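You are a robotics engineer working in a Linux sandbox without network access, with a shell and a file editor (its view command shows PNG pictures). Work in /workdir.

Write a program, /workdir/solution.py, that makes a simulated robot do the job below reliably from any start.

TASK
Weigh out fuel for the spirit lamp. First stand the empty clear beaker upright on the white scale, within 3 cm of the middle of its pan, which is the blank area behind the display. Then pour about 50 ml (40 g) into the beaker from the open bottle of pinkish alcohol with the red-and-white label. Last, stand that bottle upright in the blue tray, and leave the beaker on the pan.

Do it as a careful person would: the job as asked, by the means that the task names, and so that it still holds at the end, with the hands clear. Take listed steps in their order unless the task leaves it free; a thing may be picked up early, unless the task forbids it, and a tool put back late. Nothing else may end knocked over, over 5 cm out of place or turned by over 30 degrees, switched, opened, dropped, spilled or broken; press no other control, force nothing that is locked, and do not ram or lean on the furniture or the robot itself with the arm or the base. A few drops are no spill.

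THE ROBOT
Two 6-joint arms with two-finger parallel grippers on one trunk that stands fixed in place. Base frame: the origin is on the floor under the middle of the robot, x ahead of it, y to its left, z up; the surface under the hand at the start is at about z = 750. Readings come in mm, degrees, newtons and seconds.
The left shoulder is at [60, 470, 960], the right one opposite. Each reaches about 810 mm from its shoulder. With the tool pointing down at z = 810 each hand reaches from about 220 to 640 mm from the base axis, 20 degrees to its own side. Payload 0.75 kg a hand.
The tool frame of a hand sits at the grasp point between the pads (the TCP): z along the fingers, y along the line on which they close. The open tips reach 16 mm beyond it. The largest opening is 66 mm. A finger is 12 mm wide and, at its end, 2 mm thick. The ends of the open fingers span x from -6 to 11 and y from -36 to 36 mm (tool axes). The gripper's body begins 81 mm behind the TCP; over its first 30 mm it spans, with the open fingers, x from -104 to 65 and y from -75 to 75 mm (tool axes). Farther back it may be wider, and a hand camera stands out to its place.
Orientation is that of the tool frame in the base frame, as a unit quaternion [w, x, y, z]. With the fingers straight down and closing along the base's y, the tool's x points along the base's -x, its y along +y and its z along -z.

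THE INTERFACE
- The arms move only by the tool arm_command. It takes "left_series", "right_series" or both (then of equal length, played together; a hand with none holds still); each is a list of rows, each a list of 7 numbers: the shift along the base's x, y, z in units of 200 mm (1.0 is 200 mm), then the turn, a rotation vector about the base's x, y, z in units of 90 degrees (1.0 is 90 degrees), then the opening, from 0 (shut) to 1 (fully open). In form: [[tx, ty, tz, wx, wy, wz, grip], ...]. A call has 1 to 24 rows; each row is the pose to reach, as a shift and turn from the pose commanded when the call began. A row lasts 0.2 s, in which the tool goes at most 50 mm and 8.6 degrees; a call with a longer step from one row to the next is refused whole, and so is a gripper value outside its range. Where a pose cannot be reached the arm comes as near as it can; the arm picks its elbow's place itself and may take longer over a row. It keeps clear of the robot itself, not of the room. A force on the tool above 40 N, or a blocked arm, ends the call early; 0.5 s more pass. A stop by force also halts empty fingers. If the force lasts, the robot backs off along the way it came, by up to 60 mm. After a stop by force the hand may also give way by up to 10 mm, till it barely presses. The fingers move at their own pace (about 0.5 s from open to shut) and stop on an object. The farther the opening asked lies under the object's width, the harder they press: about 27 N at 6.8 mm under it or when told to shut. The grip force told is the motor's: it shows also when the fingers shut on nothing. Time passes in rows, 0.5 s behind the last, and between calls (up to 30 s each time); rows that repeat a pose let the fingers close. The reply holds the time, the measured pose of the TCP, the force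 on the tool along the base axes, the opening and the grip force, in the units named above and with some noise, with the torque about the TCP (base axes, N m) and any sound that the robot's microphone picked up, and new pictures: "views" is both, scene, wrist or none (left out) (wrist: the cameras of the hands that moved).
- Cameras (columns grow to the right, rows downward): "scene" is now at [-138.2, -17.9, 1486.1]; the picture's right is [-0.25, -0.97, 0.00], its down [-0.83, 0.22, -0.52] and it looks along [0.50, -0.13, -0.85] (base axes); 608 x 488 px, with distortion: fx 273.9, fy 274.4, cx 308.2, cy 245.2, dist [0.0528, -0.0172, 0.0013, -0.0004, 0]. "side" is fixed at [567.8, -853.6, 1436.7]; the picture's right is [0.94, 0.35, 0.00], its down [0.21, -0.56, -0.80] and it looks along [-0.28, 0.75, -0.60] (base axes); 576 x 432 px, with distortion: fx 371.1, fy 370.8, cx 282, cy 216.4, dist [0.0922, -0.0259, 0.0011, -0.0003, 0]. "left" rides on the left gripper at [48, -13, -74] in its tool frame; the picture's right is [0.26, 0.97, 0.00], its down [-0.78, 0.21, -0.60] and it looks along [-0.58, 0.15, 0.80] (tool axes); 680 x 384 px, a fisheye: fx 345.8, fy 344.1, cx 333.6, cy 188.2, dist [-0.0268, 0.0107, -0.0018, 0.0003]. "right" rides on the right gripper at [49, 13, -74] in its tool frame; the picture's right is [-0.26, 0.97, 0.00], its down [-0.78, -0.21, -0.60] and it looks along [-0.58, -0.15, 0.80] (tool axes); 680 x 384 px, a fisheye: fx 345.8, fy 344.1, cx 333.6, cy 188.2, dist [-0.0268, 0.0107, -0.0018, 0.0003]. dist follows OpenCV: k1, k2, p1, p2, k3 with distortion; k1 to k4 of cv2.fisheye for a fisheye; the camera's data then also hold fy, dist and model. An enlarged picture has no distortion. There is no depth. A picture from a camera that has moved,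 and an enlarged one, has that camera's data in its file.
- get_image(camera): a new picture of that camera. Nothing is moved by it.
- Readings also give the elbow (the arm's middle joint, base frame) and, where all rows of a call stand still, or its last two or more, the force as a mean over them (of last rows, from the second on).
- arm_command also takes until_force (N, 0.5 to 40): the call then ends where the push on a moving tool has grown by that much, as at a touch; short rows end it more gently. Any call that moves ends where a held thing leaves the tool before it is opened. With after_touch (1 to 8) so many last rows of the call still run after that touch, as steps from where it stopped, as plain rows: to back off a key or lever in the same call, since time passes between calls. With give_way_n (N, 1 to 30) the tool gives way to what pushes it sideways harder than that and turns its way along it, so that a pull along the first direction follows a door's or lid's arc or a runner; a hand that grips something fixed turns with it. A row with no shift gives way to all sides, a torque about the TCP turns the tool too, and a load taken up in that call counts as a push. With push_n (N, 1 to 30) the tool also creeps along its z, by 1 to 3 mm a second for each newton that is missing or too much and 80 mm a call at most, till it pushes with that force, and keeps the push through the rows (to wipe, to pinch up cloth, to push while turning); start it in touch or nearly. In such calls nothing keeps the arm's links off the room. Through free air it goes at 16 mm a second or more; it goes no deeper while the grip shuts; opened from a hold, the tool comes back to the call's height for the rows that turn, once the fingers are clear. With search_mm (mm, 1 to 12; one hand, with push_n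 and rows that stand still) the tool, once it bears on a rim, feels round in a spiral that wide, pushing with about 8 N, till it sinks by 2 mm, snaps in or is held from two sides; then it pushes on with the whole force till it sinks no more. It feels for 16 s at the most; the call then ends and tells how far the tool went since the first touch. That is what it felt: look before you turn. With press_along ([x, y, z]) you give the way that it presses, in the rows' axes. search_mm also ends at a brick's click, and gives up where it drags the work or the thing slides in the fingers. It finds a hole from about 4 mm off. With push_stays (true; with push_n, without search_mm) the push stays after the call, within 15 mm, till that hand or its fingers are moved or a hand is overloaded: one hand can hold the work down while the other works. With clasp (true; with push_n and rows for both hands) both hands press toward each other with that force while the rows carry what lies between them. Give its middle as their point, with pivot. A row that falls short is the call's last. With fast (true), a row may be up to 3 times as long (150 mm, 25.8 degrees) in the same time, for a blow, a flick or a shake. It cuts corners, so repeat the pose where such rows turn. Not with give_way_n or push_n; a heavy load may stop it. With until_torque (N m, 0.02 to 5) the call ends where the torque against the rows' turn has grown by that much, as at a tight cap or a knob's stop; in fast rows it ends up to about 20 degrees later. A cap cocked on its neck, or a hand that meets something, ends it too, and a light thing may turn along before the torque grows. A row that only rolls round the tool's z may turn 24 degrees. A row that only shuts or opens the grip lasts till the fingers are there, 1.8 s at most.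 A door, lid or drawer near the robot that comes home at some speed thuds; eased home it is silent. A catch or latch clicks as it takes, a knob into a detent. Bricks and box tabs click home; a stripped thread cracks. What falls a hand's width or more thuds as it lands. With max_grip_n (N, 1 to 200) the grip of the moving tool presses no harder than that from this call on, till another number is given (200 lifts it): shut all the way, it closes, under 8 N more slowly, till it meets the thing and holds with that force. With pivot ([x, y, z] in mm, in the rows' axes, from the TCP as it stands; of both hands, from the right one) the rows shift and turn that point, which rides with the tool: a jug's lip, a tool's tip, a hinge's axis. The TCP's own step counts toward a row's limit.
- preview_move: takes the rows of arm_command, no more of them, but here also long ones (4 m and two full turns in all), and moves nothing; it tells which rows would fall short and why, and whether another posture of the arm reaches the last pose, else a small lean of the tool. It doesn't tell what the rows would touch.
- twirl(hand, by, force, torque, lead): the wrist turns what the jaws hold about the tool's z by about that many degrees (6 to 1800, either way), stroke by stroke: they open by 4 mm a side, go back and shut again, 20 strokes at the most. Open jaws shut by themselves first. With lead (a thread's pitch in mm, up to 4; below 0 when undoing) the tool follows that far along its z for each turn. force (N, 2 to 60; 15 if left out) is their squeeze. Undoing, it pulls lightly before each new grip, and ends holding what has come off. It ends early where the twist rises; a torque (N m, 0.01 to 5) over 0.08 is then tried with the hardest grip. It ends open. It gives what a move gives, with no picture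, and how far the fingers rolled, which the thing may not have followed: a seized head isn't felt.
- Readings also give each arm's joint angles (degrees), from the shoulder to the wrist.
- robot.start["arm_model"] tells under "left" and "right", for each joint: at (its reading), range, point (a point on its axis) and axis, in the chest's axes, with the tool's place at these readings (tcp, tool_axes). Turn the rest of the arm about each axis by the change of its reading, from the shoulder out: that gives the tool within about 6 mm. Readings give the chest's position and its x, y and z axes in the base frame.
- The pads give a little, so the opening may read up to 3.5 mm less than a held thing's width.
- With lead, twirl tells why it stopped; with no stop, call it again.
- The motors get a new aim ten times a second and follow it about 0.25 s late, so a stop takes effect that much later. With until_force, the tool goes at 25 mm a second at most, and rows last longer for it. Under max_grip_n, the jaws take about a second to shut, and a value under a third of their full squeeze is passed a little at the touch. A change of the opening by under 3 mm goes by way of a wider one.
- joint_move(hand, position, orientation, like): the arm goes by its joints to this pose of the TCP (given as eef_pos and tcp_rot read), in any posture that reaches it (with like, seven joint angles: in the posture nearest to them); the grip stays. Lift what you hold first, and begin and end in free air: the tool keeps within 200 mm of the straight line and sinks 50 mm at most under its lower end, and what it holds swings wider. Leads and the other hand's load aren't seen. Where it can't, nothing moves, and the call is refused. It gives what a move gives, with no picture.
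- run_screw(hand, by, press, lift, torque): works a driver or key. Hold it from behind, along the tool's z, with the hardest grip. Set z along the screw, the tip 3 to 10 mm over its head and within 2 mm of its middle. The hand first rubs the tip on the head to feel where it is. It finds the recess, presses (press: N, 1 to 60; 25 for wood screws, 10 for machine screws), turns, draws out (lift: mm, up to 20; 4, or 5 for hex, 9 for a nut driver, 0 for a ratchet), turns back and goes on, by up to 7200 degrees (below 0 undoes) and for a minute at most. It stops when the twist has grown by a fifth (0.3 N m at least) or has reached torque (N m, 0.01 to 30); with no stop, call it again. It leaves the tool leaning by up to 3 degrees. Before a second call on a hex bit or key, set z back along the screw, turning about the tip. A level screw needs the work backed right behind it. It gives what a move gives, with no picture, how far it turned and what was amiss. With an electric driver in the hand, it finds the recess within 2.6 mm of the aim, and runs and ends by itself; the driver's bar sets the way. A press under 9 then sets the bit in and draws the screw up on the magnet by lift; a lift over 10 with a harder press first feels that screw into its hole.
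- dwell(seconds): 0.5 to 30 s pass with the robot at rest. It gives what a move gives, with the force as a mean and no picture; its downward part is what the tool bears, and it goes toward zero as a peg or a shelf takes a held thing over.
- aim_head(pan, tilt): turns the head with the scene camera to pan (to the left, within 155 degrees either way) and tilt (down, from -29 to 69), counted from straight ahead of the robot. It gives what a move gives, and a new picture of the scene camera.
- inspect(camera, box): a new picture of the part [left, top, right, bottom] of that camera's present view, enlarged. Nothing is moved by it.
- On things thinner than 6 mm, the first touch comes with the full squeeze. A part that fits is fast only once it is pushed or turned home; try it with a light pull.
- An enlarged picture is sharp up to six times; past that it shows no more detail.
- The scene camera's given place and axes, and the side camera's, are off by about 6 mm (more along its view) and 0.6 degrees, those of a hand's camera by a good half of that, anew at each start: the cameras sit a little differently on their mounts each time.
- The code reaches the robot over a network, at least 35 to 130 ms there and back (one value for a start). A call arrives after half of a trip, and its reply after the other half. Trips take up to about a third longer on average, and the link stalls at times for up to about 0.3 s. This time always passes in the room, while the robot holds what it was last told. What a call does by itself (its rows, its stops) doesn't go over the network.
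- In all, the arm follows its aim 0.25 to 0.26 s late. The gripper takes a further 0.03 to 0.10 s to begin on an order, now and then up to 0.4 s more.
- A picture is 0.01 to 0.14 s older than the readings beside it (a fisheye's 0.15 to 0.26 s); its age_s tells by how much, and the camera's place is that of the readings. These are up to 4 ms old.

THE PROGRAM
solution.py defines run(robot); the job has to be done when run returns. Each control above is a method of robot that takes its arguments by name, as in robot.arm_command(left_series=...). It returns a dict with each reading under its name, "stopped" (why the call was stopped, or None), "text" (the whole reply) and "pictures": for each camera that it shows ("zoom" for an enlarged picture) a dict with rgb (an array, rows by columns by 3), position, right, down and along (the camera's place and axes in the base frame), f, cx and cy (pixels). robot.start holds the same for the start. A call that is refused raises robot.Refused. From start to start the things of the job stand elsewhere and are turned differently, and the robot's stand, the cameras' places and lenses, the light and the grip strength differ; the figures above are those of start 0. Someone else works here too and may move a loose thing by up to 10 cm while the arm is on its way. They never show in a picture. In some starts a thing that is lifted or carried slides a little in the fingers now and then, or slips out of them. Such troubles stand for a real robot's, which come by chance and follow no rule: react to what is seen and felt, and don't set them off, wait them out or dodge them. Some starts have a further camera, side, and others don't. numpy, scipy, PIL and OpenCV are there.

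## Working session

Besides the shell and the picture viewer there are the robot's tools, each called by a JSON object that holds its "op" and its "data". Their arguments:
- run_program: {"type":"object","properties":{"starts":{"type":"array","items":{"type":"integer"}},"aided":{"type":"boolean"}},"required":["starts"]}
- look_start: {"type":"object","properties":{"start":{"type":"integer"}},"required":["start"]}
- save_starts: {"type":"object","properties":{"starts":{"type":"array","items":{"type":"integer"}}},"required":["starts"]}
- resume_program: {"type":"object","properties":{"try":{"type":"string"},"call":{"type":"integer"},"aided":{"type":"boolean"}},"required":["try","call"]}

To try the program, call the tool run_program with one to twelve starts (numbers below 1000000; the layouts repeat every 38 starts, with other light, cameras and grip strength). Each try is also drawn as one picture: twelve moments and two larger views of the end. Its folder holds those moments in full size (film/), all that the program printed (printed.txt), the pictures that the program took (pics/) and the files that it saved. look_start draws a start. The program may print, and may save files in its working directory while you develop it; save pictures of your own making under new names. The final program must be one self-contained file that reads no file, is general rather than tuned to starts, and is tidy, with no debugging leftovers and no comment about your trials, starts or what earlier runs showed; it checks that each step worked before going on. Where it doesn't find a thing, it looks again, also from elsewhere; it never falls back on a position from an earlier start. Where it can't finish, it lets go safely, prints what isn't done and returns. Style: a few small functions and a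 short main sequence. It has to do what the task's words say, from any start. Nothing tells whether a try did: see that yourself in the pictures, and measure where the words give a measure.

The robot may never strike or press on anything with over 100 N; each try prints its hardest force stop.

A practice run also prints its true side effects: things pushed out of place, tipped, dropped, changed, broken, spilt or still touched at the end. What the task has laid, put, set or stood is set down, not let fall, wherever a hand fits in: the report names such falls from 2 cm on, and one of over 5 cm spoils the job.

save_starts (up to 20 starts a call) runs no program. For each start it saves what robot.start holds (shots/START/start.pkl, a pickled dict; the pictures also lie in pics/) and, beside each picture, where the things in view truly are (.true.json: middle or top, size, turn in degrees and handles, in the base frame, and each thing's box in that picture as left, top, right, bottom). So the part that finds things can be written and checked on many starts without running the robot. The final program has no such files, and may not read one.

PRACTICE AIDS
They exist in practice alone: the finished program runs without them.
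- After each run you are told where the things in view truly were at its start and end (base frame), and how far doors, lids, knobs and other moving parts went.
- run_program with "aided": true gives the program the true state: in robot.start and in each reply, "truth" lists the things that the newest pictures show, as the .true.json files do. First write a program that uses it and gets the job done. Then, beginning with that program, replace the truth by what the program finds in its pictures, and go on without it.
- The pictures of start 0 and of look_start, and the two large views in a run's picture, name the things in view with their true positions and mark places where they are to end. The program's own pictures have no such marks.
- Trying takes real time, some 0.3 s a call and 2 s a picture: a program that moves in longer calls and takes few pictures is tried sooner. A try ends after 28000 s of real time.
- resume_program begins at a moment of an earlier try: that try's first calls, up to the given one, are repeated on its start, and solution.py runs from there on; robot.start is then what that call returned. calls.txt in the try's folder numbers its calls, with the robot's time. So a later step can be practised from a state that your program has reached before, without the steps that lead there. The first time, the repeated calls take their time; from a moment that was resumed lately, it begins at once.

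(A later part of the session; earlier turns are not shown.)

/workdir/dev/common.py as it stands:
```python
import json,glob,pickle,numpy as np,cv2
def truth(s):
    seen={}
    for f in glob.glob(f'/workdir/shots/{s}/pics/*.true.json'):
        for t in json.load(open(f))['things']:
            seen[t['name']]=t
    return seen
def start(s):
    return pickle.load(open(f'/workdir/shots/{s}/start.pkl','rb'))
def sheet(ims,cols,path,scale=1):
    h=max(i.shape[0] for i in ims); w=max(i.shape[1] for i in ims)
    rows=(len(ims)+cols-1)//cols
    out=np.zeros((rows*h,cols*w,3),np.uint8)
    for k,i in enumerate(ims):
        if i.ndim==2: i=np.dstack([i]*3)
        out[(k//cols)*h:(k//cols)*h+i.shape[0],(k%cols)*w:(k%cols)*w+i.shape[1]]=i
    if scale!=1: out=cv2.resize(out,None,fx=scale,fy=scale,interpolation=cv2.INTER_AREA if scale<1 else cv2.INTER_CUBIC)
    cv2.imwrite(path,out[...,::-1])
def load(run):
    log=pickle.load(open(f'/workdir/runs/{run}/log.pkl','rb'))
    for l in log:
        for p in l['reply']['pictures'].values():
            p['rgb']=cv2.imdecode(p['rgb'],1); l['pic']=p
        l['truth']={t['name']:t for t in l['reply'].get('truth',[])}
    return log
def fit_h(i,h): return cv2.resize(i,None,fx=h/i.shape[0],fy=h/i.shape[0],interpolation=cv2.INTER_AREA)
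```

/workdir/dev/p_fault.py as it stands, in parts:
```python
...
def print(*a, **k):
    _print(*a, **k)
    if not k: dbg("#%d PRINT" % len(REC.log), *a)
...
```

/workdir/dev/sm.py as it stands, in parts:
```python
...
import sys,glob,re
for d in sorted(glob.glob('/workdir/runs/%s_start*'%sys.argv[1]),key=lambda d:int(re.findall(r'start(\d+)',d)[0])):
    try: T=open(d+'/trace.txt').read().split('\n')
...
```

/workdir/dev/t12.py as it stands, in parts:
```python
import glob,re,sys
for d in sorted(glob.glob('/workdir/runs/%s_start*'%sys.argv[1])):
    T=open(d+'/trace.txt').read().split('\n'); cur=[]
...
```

{"op": "run_program", "data": {"starts": [20,21,22,23,24,25,26,27,28,29], "aided": false}}

```text
start 20: the program ran to its end; ended at 163 s after 171 calls; force stops 0; side effects: none; picture: runs/017_start20/film.png
truly, at the start (base frame, mm): water beaker middle [438.0, 242.0, 798.0], turned -50.0 degrees; kitchen scale pan top [418.0, 1.0, 768.0], turned -90.0 degrees; alcohol bottle middle [359.0, -207.0, 829.0], turned 51.0 degrees; finished tray top [577.0, -159.0, 754.0], turned -175.0 degrees; kitchen scale tare button middle [314.0, -54.0, 769.0], slid to -0.0 (shut 0.0, open 2.0); kitchen scale middle [400.0, 1.0, 759.0], turned -90.0 degrees; green mixing bowl middle [580.0, 111.0, 788.0], turned -90.0 degrees; articulator upper arm middle [701.0, 161.0, 804.0], turned to -0.0 degrees (shut 0.0, open 115.0); blue job tray middle [577.0, -159.0, 765.0], turned -175.0 degrees; plaster mixing spatula middle [633.0, -8.0, 755.0], turned -28.0 degrees; top bench drawer unit drawer middle [499.0, 150.0, 636.0], slid to 0.0 (shut 0.0, open 495.0); brass hinge articulator middle [715.0, 161.0, 785.0], turned -90.0 degrees
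truly, at the end (base frame, mm): water beaker middle [412.0, -1.0, 816.0], turned -71.0 degrees; kitchen scale pan top [418.0, 1.0, 768.0], turned -90.0 degrees; alcohol bottle middle [572.0, -156.0, 833.0], turned 60.0 degrees; finished tray top [577.0, -159.0, 754.0], turned -175.0 degrees; yellow note middle [692.0, -532.0, 1027.0], turned -90.0 degrees; white plastic dish middle [705.0, -514.0, 1067.0], turned -90.0 degrees; beige note middle [693.0, -647.0, 1012.0], turned -90.0 degrees; black phone middle [713.0, -380.0, 829.0], turned -46.0 degrees; cream note middle [685.0, -728.0, 1012.0], turned -90.0 degrees; grey phone stand middle [708.0, -491.0, 766.0], turned -96.0 degrees; mint cast with wax rim middle [582.0, -738.0, 766.0], turned -88.0 degrees; tooth case lid middle [700.0, -658.0, 780.0], turned to -0.0 degrees (shut 0.0, open 150.0); yellow study cast middle [787.0, -630.0, 1074.0], turned -100.0 degrees; bagged cast middle [751.0, -575.0, 796.0], turned 60.0 degrees; tooth case middle [700.0, -658.0, 772.0], turned -86.0 degrees; grinding bur middle [665.0, -733.0, 786.0], turned 149.0 degrees
truly, parts that move: kitchen scale tare button slides from 0 (shut) to 2 (open) mm: -0 at the start, -0 to -0 on the way, -0 at the end; articulator upper arm turns from 0 (shut) to 115 (open) degrees: -0 at the start, -0 to -0 on the way, -0 at the end; top bench drawer unit drawer slides from 0 (shut) to 495 (open) mm: 0 at the start, 0 to 0 on the way, 0 at the end; tooth case lid turns from 0 (shut) to 150 (open) degrees: -0 at the start, -0 to -0 on the way, -0 at the end
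Done: 41 g poured.

start 21: the program ran to its end; ended at 302 s after 293 calls; force stops 0; side effects: none; picture: runs/017_start21/film.png
truly, at the start (base frame, mm): water beaker middle [423.0, 123.0, 798.0], turned -148.0 degrees; kitchen scale pan top [418.0, -84.0, 768.0], turned -90.0 degrees; alcohol bottle middle [317.0, -340.0, 829.0], turned 126.0 degrees; finished tray top [663.0, -308.0, 754.0], turned 115.0 degrees; kitchen scale tare button middle [314.0, -139.0, 769.0], slid to -0.0 (shut 0.0, open 2.0); kitchen scale middle [400.0, -84.0, 759.0], turned -90.0 degrees; green mixing bowl middle [580.0, 26.0, 788.0], turned -90.0 degrees; plaster mixing spatula middle [633.0, -93.0, 755.0], turned -28.0 degrees; blue job tray middle [663.0, -308.0, 765.0], turned 115.0 degrees
truly, at the end (base frame, mm): water beaker middle [420.0, -85.0, 816.0], turned 177.0 degrees; kitchen scale pan top [418.0, -84.0, 768.0], turned -90.0 degrees; alcohol bottle middle [662.0, -306.0, 833.0], turned 110.0 degrees; finished tray top [663.0, -308.0, 754.0], turned 115.0 degrees; yellow note middle [692.0, -632.0, 1027.0], turned -90.0 degrees; white plastic dish middle [705.0, -614.0, 1067.0], turned -90.0 degrees; black phone middle [713.0, -480.0, 829.0], turned -46.0 degrees; beige note middle [693.0, -747.0, 1012.0], turned -90.0 degrees; grey phone stand middle [708.0, -591.0, 766.0], turned -96.0 degrees; blue job tray middle [663.0, -308.0, 765.0], turned 115.0 degrees; cream note middle [685.0, -828.0, 1012.0], turned -90.0 degrees; bagged cast middle [751.0, -675.0, 796.0], turned 60.0 degrees; yellow study cast middle [787.0, -730.0, 1074.0], turned -100.0 degrees; tooth case lid middle [700.0, -758.0, 780.0], turned to -0.0 degrees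 (shut 0.0, open 150.0); mint cast with wax rim middle [582.0, -838.0, 766.0], turned -88.0 degrees; bagged cast middle [743.0, -684.0, 765.0], turned -70.0 degrees
truly, parts that move: kitchen scale tare button slides from 0 (shut) to 2 (open) mm: -0 at the start, -0 to -0 on the way, -0 at the end; articulator upper arm turns from 0 (shut) to 115 (open) degrees: -0 at the start, -0 to -0 on the way, -0 at the end; top bench drawer unit drawer slides from 0 (shut) to 495 (open) mm: 0 at the start, 0 to 0 on the way, 0 at the end; tooth case lid turns from 0 (shut) to 150 (open) degrees: -0 at the start, -0 to -0 on the way, -0 at the end
the bottle has slid down in the fingers
the bottle has slid down in the fingers
Done: 39 g poured.

start 22: the program ran to its end; ended at 171 s after 182 calls; force stops 0; side effects: none; picture: runs/017_start22/film.png
truly, at the start (base frame, mm): water beaker middle [451.0, 41.0, 798.0], turned 43.0 degrees; kitchen scale pan top [468.0, -138.0, 768.0], turned -90.0 degrees; alcohol bottle middle [371.0, -441.0, 829.0], turned 157.0 degrees; finished tray top [605.0, -435.0, 754.0], turned -132.0 degrees; kitchen scale tare button middle [364.0, -193.0, 769.0], slid to -0.0 (shut 0.0, open 2.0); blue job tray middle [605.0, -435.0, 765.0], turned -132.0 degrees; white plastic dish middle [755.0, -564.0, 1067.0], turned -90.0 degrees; kitchen scale middle [450.0, -138.0, 759.0], turned -90.0 degrees; yellow note middle [742.0, -582.0, 1027.0], turned -90.0 degrees; black phone middle [763.0, -430.0, 829.0], turned -46.0 degrees
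truly, at the end (base frame, mm): water beaker middle [469.0, -136.0, 816.0], turned 36.0 degrees; kitchen scale pan top [468.0, -138.0, 768.0], turned -90.0 degrees; alcohol bottle middle [600.0, -430.0, 833.0], turned 159.0 degrees; finished tray top [605.0, -435.0, 754.0], turned -132.0 degrees; blue job tray middle [605.0, -435.0, 765.0], turned -132.0 degrees; yellow note middle [742.0, -582.0, 1027.0], turned -90.0 degrees; white plastic dish middle [755.0, -564.0, 1067.0], turned -90.0 degrees; beige note middle [743.0, -697.0, 1012.0], turned -90.0 degrees; black phone middle [763.0, -430.0, 829.0], turned -46.0 degrees; kitchen scale tare button middle [364.0, -193.0, 769.0], slid to -0.0 (shut 0.0, open 2.0); cream note middle [735.0, -778.0, 1012.0], turned -90.0 degrees; grey phone stand middle [759.0, -541.0, 766.0], turned -96.0 degrees; mint cast with wax rim middle [633.0, -787.0, 766.0], turned -88.0 degrees; kitchen scale middle [450.0, -138.0, 759.0], turned -90.0 degrees; tooth case lid middle [750.0, -708.0, 780.0], turned to -0.0 degrees (shut 0.0, open 150.0); bagged cast middle [801.0, -625.0, 796.0], turned 60.0 degrees
truly, parts that move: kitchen scale tare button slides from 0 (shut) to 2 (open) mm: -0 at the start, -0 to -0 on the way, -0 at the end; articulator upper arm turns from 0 (shut) to 115 (open) degrees: -0 at the start, -0 to -0 on the way, -0 at the end; top bench drawer unit drawer slides from 0 (shut) to 495 (open) mm: 0 at the start, 0 to 0 on the way, 0 at the end; second bench drawer unit drawer slides from 0 (shut) to 495 (open) mm: 0 at the start, 0 to 0 on the way, 0 at the end; tooth case lid turns from 0 (shut) to 150 (open) degrees: -0 at the start, -0 to -0 on the way, -0 at the end
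Done: 40 g poured.

start 23: the program ran to its end; ended at 166 s after 179 calls; force stops 0; side effects: none; picture: runs/017_start23/film.png
truly, at the start (base frame, mm): water beaker middle [410.0, 231.0, 798.0], turned -161.0 degrees; kitchen scale pan top [356.0, 0.0, 768.0], turned -90.0 degrees; alcohol bottle middle [327.0, -278.0, 829.0], turned -65.0 degrees; finished tray top [546.0, -319.0, 754.0], turned -156.0 degrees; kitchen scale tare button middle [252.0, -55.0, 769.0], slid to -0.0 (shut 0.0, open 2.0); kitchen scale middle [338.0, 0.0, 759.0], turned -90.0 degrees; blue job tray middle [546.0, -319.0, 765.0], turned -156.0 degrees; green mixing bowl middle [518.0, 110.0, 788.0], turned -90.0 degrees; plaster mixing spatula middle [571.0, -9.0, 755.0], turned -28.0 degrees; blue bottle cap middle [688.0, -100.0, 758.0], turned -90.0 degrees
truly, at the end (base frame, mm): water beaker middle [357.0, -1.0, 816.0], turned 177.0 degrees; kitchen scale pan top [356.0, 0.0, 768.0], turned -90.0 degrees; alcohol bottle middle [546.0, -315.0, 833.0], turned -85.0 degrees; finished tray top [546.0, -319.0, 754.0], turned -156.0 degrees; yellow note middle [692.0, -582.0, 1027.0], turned -90.0 degrees; white plastic dish middle [705.0, -564.0, 1067.0], turned -90.0 degrees; blue job tray middle [546.0, -319.0, 765.0], turned -156.0 degrees; black phone middle [713.0, -430.0, 829.0], turned -46.0 degrees; beige note middle [693.0, -697.0, 1012.0], turned -90.0 degrees; grey phone stand middle [708.0, -541.0, 766.0], turned -96.0 degrees; cream note middle [685.0, -778.0, 1012.0], turned -90.0 degrees; bagged cast middle [751.0, -625.0, 796.0], turned 60.0 degrees; yellow study cast middle [787.0, -680.0, 1074.0], turned -100.0 degrees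; mint cast with wax rim middle [582.0, -788.0, 766.0], turned -88.0 degrees; tooth case lid middle [700.0, -708.0, 780.0], turned to -0.0 degrees (shut 0.0, open 150.0); tooth case middle [700.0, -708.0, 772.0], turned -86.0 degrees
truly, parts that move: kitchen scale tare button slides from 0 (shut) to 2 (open) mm: -0 at the start, -0 to -0 on the way, -0 at the end; articulator upper arm turns from 0 (shut) to 115 (open) degrees: -0 at the start, -0 to -0 on the way, -0 at the end; top bench drawer unit drawer slides from 0 (shut) to 495 (open) mm: 0 at the start, 0 to 0 on the way, 0 at the end; tooth case lid turns from 0 (shut) to 150 (open) degrees: -0 at the start, -0 to -0 on the way, -0 at the end
Done: 39 g poured.

start 24: the program ran to its end; ended at 208 s after 227 calls; force stops 0; side effects: none; picture: runs/017_start24/film.png
truly, at the start (base frame, mm): water beaker middle [494.0, 144.0, 798.0], turned 95.0 degrees; kitchen scale pan top [418.0, -118.0, 768.0], turned -90.0 degrees; alcohol bottle middle [377.0, -306.0, 829.0], turned -13.0 degrees; finished tray top [515.0, -322.0, 754.0], turned -165.0 degrees; kitchen scale tare button middle [314.0, -173.0, 769.0], slid to -0.0 (shut 0.0, open 2.0); kitchen scale middle [400.0, -118.0, 759.0], turned -90.0 degrees; blue job tray middle [515.0, -322.0, 765.0], turned -165.0 degrees; green mixing bowl middle [580.0, -8.0, 788.0], turned -90.0 degrees
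truly, at the end (base frame, mm): water beaker middle [417.0, -113.0, 816.0], turned 56.0 degrees; kitchen scale pan top [418.0, -118.0, 768.0], turned -90.0 degrees; alcohol bottle middle [516.0, -321.0, 833.0], turned -14.0 degrees; finished tray top [515.0, -322.0, 754.0], turned -165.0 degrees; yellow note middle [692.0, -532.0, 1027.0], turned -90.0 degrees; white plastic dish middle [705.0, -514.0, 1067.0], turned -90.0 degrees; beige note middle [693.0, -647.0, 1012.0], turned -90.0 degrees; blue job tray middle [515.0, -322.0, 765.0], turned -165.0 degrees; cream note middle [685.0, -728.0, 1012.0], turned -90.0 degrees; black phone middle [713.0, -380.0, 829.0], turned -46.0 degrees; mint cast with wax rim middle [582.0, -738.0, 766.0], turned -88.0 degrees; grey phone stand middle [708.0, -491.0, 766.0], turned -96.0 degrees; tooth case lid middle [700.0, -658.0, 780.0], turned to -0.0 degrees (shut 0.0, open 150.0); tooth case middle [700.0, -658.0, 772.0], turned -86.0 degrees; yellow study cast middle [787.0, -630.0, 1074.0], turned -100.0 degrees; grinding bur middle [665.0, -733.0, 786.0], turned 149.0 degrees
truly, parts that move: kitchen scale tare button slides from 0 (shut) to 2 (open) mm: -0 at the start, -0 to -0 on the way, -0 at the end; articulator upper arm turns from 0 (shut) to 115 (open) degrees: -0 at the start, -0 to -0 on the way, -0 at the end; top bench drawer unit drawer slides from 0 (shut) to 495 (open) mm: 0 at the start, 0 to 0 on the way, 0 at the end; second bench drawer unit drawer slides from 0 (shut) to 495 (open) mm: 0 at the start, 0 to 0 on the way, 0 at the end; tooth case lid turns from 0 (shut) to 150 (open) degrees: -0 at the start, -0 to -0 on the way, -0 at the end
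Done: 40 g poured.

start 25: the program ran to its end; ended at 192 s after 201 calls; force stops 0; side effects: none; picture: runs/017_start25/film.png
truly, at the start (base frame, mm): water beaker middle [286.0, 154.0, 798.0], turned 106.0 degrees; kitchen scale pan top [326.0, -50.0, 768.0], turned -90.0 degrees; alcohol bottle middle [306.0, -235.0, 829.0], turned -72.0 degrees; finished tray top [412.0, -396.0, 754.0], turned -162.0 degrees; kitchen scale middle [308.0, -50.0, 759.0], turned -90.0 degrees; kitchen scale tare button middle [222.0, -105.0, 769.0], slid to -0.0 (shut 0.0, open 2.0); green mixing bowl middle [488.0, 60.0, 788.0], turned -90.0 degrees; blue job tray middle [412.0, -396.0, 765.0], turned -162.0 degrees; plaster mixing spatula middle [541.0, -59.0, 755.0], turned -28.0 degrees; articulator upper arm middle [609.0, 110.0, 804.0], turned to -0.0 degrees (shut 0.0, open 115.0); brass hinge articulator middle [623.0, 110.0, 785.0], turned -90.0 degrees
truly, at the end (base frame, mm): water beaker middle [324.0, -51.0, 816.0], turned 95.0 degrees; kitchen scale pan top [326.0, -50.0, 768.0], turned -90.0 degrees; alcohol bottle middle [413.0, -390.0, 833.0], turned -104.0 degrees; finished tray top [412.0, -396.0, 754.0], turned -162.0 degrees; blue job tray middle [412.0, -396.0, 765.0], turned -162.0 degrees; yellow note middle [692.0, -632.0, 1027.0], turned -90.0 degrees; white plastic dish middle [705.0, -614.0, 1067.0], turned -90.0 degrees; black phone middle [713.0, -480.0, 829.0], turned -46.0 degrees; beige note middle [693.0, -747.0, 1012.0], turned -90.0 degrees; grey phone stand middle [709.0, -591.0, 766.0], turned -96.0 degrees; cream note middle [685.0, -828.0, 1012.0], turned -90.0 degrees; bagged cast middle [751.0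, -675.0, 796.0], turned 60.0 degrees; yellow study cast middle [787.0, -730.0, 1074.0], turned -100.0 degrees; pair of casts in bite middle [796.0, -536.0, 780.0], turned -14.0 degrees
truly, parts that move: kitchen scale tare button slides from 0 (shut) to 2 (open) mm: -0 at the start, -0 to -0 on the way, -0 at the end; articulator upper arm turns from 0 (shut) to 115 (open) degrees: -0 at the start, -0 to -0 on the way, -0 at the end; top bench drawer unit drawer slides from 0 (shut) to 495 (open) mm: 0 at the start, 0 to 0 on the way, 0 at the end
the beaker is not where the left hand expects it
Done: 43 g poured.

start 26: the program ran to its end; ended at 202 s after 210 calls; force stops 0; side effects: none; picture: runs/017_start26/film.png
truly, at the start (base frame, mm): water beaker middle [445.0, 162.0, 798.0], turned 128.0 degrees; kitchen scale pan top [418.0, -136.0, 768.0], turned -90.0 degrees; alcohol bottle middle [492.0, -287.0, 829.0], turned -72.0 degrees; finished tray top [537.0, -487.0, 754.0], turned 127.0 degrees; kitchen scale tare button middle [314.0, -191.0, 769.0], slid to -0.0 (shut 0.0, open 2.0); kitchen scale middle [400.0, -136.0, 759.0], turned -90.0 degrees; green mixing bowl middle [580.0, -26.0, 788.0], turned -90.0 degrees
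truly, at the end (base frame, mm): water beaker middle [423.0, -137.0, 816.0], turned 85.0 degrees; kitchen scale pan top [418.0, -136.0, 768.0], turned -90.0 degrees; alcohol bottle middle [540.0, -485.0, 833.0], turned -76.0 degrees; finished tray top [537.0, -487.0, 754.0], turned 127.0 degrees; blue job tray middle [537.0, -487.0, 765.0], turned 127.0 degrees; yellow note middle [692.0, -582.0, 1027.0], turned -90.0 degrees; white plastic dish middle [705.0, -564.0, 1067.0], turned -90.0 degrees; beige note middle [693.0, -697.0, 1012.0], turned -90.0 degrees; black phone middle [713.0, -430.0, 829.0], turned -46.0 degrees; cream note middle [685.0, -778.0, 1012.0], turned -90.0 degrees; grey phone stand middle [709.0, -541.0, 766.0], turned -96.0 degrees; kitchen scale tare button middle [314.0, -191.0, 769.0], slid to -0.0 (shut 0.0, open 2.0); mint cast with wax rim middle [583.0, -787.0, 766.0], turned -88.0 degrees; yellow study cast middle [787.0, -680.0, 1074.0], turned -100.0 degrees; bagged cast middle [751.0, -625.0, 796.0], turned 60.0 degrees; tooth case lid middle [700.0, -708.0, 780.0], turned to -0.0 degrees (shut 0.0, open 150.0)
truly, parts that move: kitchen scale tare button slides from 0 (shut) to 2 (open) mm: -0 at the start, -0 to -0 on the way, -0 at the end; articulator upper arm turns from 0 (shut) to 115 (open) degrees: -0 at the start, -0 to -0 on the way, -0 at the end; top bench drawer unit drawer slides from 0 (shut) to 495 (open) mm: 0 at the start, 0 to 0 on the way, 0 at the end; second bench drawer unit drawer slides from 0 (shut) to 495 (open) mm: 0 at the start, 0 to 0 on the way, 0 at the end; tooth case lid turns from 0 (shut) to 150 (open) degrees: -0 at the start, -0 to -0 on the way, -0 at the end; tooth case lid turns from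 0 (shut) to 150 (open) degrees: -0 at the start, -0 to -0 on the way, -0 at the end; tooth case lid turns from 0 (shut) to 150 (open) degrees: -0 at the start, -0 to -0 on the way, -0 at the end
Done: 39 g poured.

start 27: the program ran to its end; ended at 174 s after 175 calls; force stops 0; side effects: none; picture: runs/017_start27/film.png
truly, at the start (base frame, mm): water beaker middle [351.0, 79.0, 798.0], turned 177.0 degrees; kitchen scale pan top [418.0, -163.0, 768.0], turned -90.0 degrees; alcohol bottle middle [386.0, -333.0, 829.0], turned -19.0 degrees; finished tray top [515.0, -430.0, 754.0], turned -72.0 degrees; kitchen scale middle [400.0, -163.0, 759.0], turned -90.0 degrees; kitchen scale tare button middle [314.0, -218.0, 769.0], slid to -0.0 (shut 0.0, open 2.0); green mixing bowl middle [580.0, -53.0, 788.0], turned -90.0 degrees; blue job tray middle [515.0, -430.0, 765.0], turned -72.0 degrees; white plastic dish middle [705.0, -564.0, 1067.0], turned -90.0 degrees; yellow note middle [692.0, -582.0, 1027.0], turned -90.0 degrees
truly, at the end (base frame, mm): water beaker middle [416.0, -159.0, 816.0], turned 158.0 degrees; kitchen scale pan top [418.0, -163.0, 768.0], turned -90.0 degrees; alcohol bottle middle [512.0, -425.0, 833.0], turned -29.0 degrees; finished tray top [515.0, -430.0, 754.0], turned -72.0 degrees; blue job tray middle [515.0, -430.0, 765.0], turned -72.0 degrees; yellow note middle [692.0, -582.0, 1027.0], turned -90.0 degrees; white plastic dish middle [705.0, -564.0, 1067.0], turned -90.0 degrees; black phone middle [713.0, -430.0, 829.0], turned -46.0 degrees; beige note middle [693.0, -697.0, 1012.0], turned -90.0 degrees; kitchen scale tare button middle [314.0, -218.0, 769.0], slid to -0.0 (shut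 0.0, open 2.0); grey phone stand middle [709.0, -541.0, 766.0], turned -96.0 degrees; cream note middle [685.0, -778.0, 1012.0], turned -90.0 degrees; kitchen scale middle [400.0, -163.0, 759.0], turned -90.0 degrees; bagged cast middle [751.0, -625.0, 796.0], turned 60.0 degrees; yellow study cast middle [787.0, -680.0, 1074.0], turned -100.0 degrees; tooth case lid middle [700.0, -708.0, 780.0], turned to -0.0 degrees (shut 0.0, open 150.0)
truly, parts that move: kitchen scale tare button slides from 0 (shut) to 2 (open) mm: -0 at the start, -0 to -0 on the way, -0 at the end; articulator upper arm turns from 0 (shut) to 115 (open) degrees: -0 at the start, -0 to -0 on the way, -0 at the end; tooth case lid turns from 0 (shut) to 150 (open) degrees: -0 at the start, -0 to -0 on the way, -0 at the end
Done: 39 g poured.

start 28: the program ran to its end; ended at 171 s after 185 calls; force stops 0; side effects: none; picture: runs/017_start28/film.png
truly, at the start (base frame, mm): water beaker middle [293.0, 115.0, 798.0], turned -163.0 degrees; kitchen scale pan top [418.0, -145.0, 768.0], turned -90.0 degrees; alcohol bottle middle [344.0, -406.0, 829.0], turned -11.0 degrees; finished tray top [506.0, -409.0, 754.0], turned -137.0 degrees; white plastic dish middle [705.0, -564.0, 1067.0], turned -90.0 degrees; yellow note middle [692.0, -582.0, 1027.0], turned -90.0 degrees; kitchen scale middle [400.0, -145.0, 759.0], turned -90.0 degrees; blue job tray middle [506.0, -409.0, 765.0], turned -137.0 degrees; kitchen scale tare button middle [314.0, -200.0, 769.0], slid to -0.0 (shut 0.0, open 2.0); green mixing bowl middle [580.0, -35.0, 788.0], turned -90.0 degrees; black phone middle [713.0, -430.0, 829.0], turned -46.0 degrees; beige note middle [693.0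, -697.0, 1012.0], turned -90.0 degrees
truly, at the end (base frame, mm): water beaker middle [418.0, -143.0, 816.0], turned 165.0 degrees; kitchen scale pan top [418.0, -145.0, 768.0], turned -90.0 degrees; alcohol bottle middle [503.0, -402.0, 833.0], turned -26.0 degrees; finished tray top [506.0, -409.0, 754.0], turned -137.0 degrees; blue job tray middle [506.0, -409.0, 765.0], turned -137.0 degrees; yellow note middle [692.0, -582.0, 1027.0], turned -90.0 degrees; white plastic dish middle [705.0, -564.0, 1067.0], turned -90.0 degrees; beige note middle [693.0, -697.0, 1012.0], turned -90.0 degrees; black phone middle [713.0, -430.0, 829.0], turned -46.0 degrees; grey phone stand middle [709.0, -541.0, 766.0], turned -96.0 degrees; cream note middle [685.0, -778.0, 1012.0], turned -90.0 degrees; kitchen scale tare button middle [314.0, -200.0, 769.0], slid to -0.0 (shut 0.0, open 2.0); bagged cast middle [751.0, -625.0, 796.0], turned 60.0 degrees; mint cast with wax rim middle [583.0, -787.0, 766.0], turned -88.0 degrees; yellow study cast middle [787.0, -680.0, 1074.0], turned -100.0 degrees; tooth case lid middle [700.0, -708.0, 780.0], turned to -0.0 degrees (shut 0.0, open 150.0)
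truly, parts that move: kitchen scale tare button slides from 0 (shut) to 2 (open) mm: -0 at the start, -0 to -0 on the way, -0 at the end; top bench drawer unit drawer slides from 0 (shut) to 495 (open) mm: 0 at the start, 0 to 0 on the way, 0 at the end; articulator upper arm turns from 0 (shut) to 115 (open) degrees: -0 at the start, -0 to -0 on the way, -0 at the end; tooth case lid turns from 0 (shut) to 150 (open) degrees: -0 at the start, -0 to -0 on the way, -0 at the end
Done: 41 g poured.

start 29: the program ran to its end; ended at 161 s after 180 calls; force stops 0; side effects: none; picture: runs/017_start29/film.png
truly, at the start (base frame, mm): water beaker middle [391.0, 278.0, 798.0], turned 54.0 degrees; kitchen scale pan top [368.0, 50.0, 768.0], turned -90.0 degrees; alcohol bottle middle [326.0, -210.0, 829.0], turned -126.0 degrees; finished tray top [528.0, -279.0, 754.0], turned 58.0 degrees; kitchen scale tare button middle [264.0, -5.0, 769.0], slid to -0.0 (shut 0.0, open 2.0); kitchen scale middle [350.0, 50.0, 759.0], turned -90.0 degrees; green mixing bowl middle [530.0, 160.0, 788.0], turned -90.0 degrees; plaster mixing spatula middle [583.0, 41.0, 755.0], turned -28.0 degrees; articulator upper arm middle [651.0, 210.0, 804.0], turned to -0.0 degrees (shut 0.0, open 115.0); blue job tray middle [528.0, -279.0, 765.0], turned 58.0 degrees; brass hinge articulator middle [665.0, 210.0, 785.0], turned -90.0 degrees
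truly, at the end (base frame, mm): water beaker middle [367.0, 48.0, 816.0], turned 33.0 degrees; kitchen scale pan top [368.0, 50.0, 768.0], turned -90.0 degrees; alcohol bottle middle [524.0, -273.0, 833.0], turned -128.0 degrees; finished tray top [528.0, -279.0, 754.0], turned 58.0 degrees; yellow note middle [692.0, -532.0, 1027.0], turned -90.0 degrees; white plastic dish middle [705.0, -514.0, 1067.0], turned -90.0 degrees; beige note middle [693.0, -647.0, 1012.0], turned -90.0 degrees; blue job tray middle [528.0, -279.0, 765.0], turned 58.0 degrees; black phone middle [713.0, -380.0, 829.0], turned -46.0 degrees; cream note middle [685.0, -728.0, 1012.0], turned -90.0 degrees; grey phone stand middle [708.0, -491.0, 766.0], turned -96.0 degrees; mint cast with wax rim middle [582.0, -738.0, 766.0], turned -88.0 degrees; tooth case lid middle [700.0, -658.0, 780.0], turned to -0.0 degrees (shut 0.0, open 150.0); yellow study cast middle [787.0, -630.0, 1074.0], turned -100.0 degrees; bagged cast middle [751.0, -575.0, 796.0], turned 60.0 degrees; tooth case middle [700.0, -658.0, 772.0], turned -86.0 degrees
truly, parts that move: kitchen scale tare button slides from 0 (shut) to 2 (open) mm: -0 at the start, -0 to -0 on the way, -0 at the end; articulator upper arm turns from 0 (shut) to 115 (open) degrees: -0 at the start, -0 to -0 on the way, -0 at the end; top bench drawer unit drawer slides from 0 (shut) to 495 (open) mm: 0 at the start, 0 to 0 on the way, 0 at the end; tooth case lid turns from 0 (shut) to 150 (open) degrees: -0 at the start, -0 to -0 on the way, -0 at the end
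Done: 40 g poured.
```

```bash
cd /workdir; md5sum solution.py; ls runs/017_start25 runs/017_start25/film; ls runs/017_start25/pics | tail -12; tail -8 runs/017_start25/calls.txt | cut -c1-200
```

```text
b60ea372ba69c2b926f41b751b241e03  solution.py
runs/017_start25:
calls.txt
film
film.png
pics
printed.txt
solution.py

runs/017_start25/film:
00_0s.png
01_21s.png
02_33s.png
03_51s.png
04_62s.png
05_80s.png
06_92s.png
07_113s.png
08_125s.png
09_148s.png
10_167s.png
11_192s.png
222_zoom.json
222_zoom.png
223_zoom.json
223_zoom.png
224_zoom.json
224_zoom.png
225_zoom.json
225_zoom.png
226_zoom.json
226_zoom.png
227_zoom.json
227_zoom.png
194 188.2 s joint_move
195 188.3 s inspect
196 189.1 s inspect
197 190.0 s inspect
198 190.6 s inspect
199 191.0 s inspect
200 191.1 s inspect
201 191.9 s inspect
```

```bash
cd /workdir/dev; cat > ends.py <<'E'
"""python3 ends.py RUN : the last pictures of display, beaker and tray of each start"""
import glob,sys,re,cv2,numpy as np
from common import sheet
ims=[]
for d in sorted(glob.glob('/workdir/runs/%s_start*'%sys.argv[1]),key=lambda d:int(re.findall(r'start(\d+)',d)[0])):
    Z=sorted(glob.glob(d+'/pics/*_zoom.png'),key=lambda f:int(f.split('/')[-1].split('_')[0]))
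    for f in (Z[-3],Z[-2]):
        im=cv2.resize(cv2.imread(f)[...,::-1],(340,272),interpolation=cv2.INTER_AREA).copy()
        cv2.putText(im,d.split('_')[-1],(4,18),0,.6,(255,255,0),2); ims.append(im)
sheet(ims,4,'/workdir/pics/ends_%s.png'%sys.argv[1])
E
python3 ends.py 017
```

```text
(no output)
```

View /workdir/pics/ends_017.png

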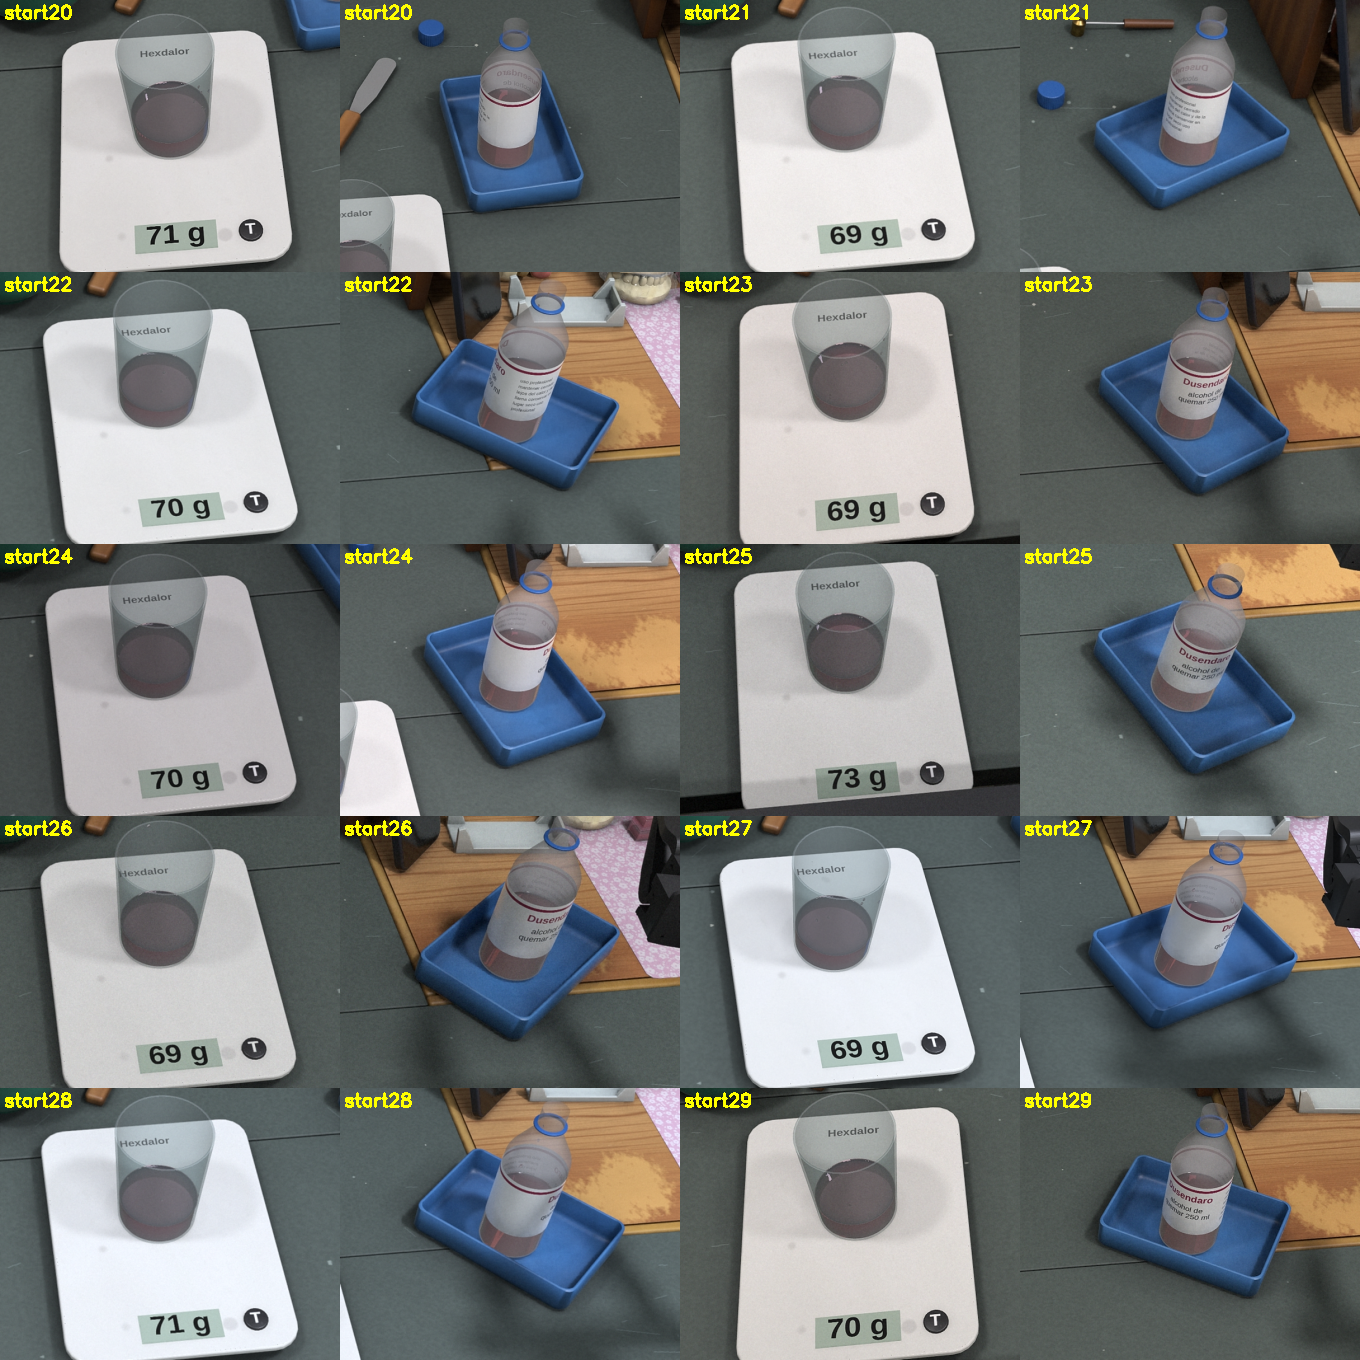

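```bash
cd /workdir/dev; cat > t15.py <<'E'
from vis import *
import sys,json
d='/workdir/runs/017_start25'; pan=np.array([326.,-50,768]); ims=[]
Z=sorted(glob.glob(d+'/pics/*_zoom.png'),key=lambda f:int(f.split('/')[-1].split('_')[0]))
ref=json.load(open(Z[-3][:-3]+'json'))
for f in Z:
    j=json.load(open(f[:-3]+'json'))
    if all(j.get(k)==ref.get(k) for k in ('cx','cy','f')):
        im=cv2.imread(f)[...,::-1]; h,w=im.shape[:2]
        c=cv2.resize(im[int(.76*h):int(.96*h),int(.33*w):int(.7*w)],(150,65)).copy(); cv2.putText(c,f.split('/')[-1][:3],(1,11),0,.4,(255,0,0),1); ims.append(c)
print(len(ims)); sheet(ims,8,'/workdir/pics/d25.png')
E
python3 t15.py; awk '{print $4}' ../runs/017_start25/calls.txt | grep -c dwell
```

```text
43
1
```

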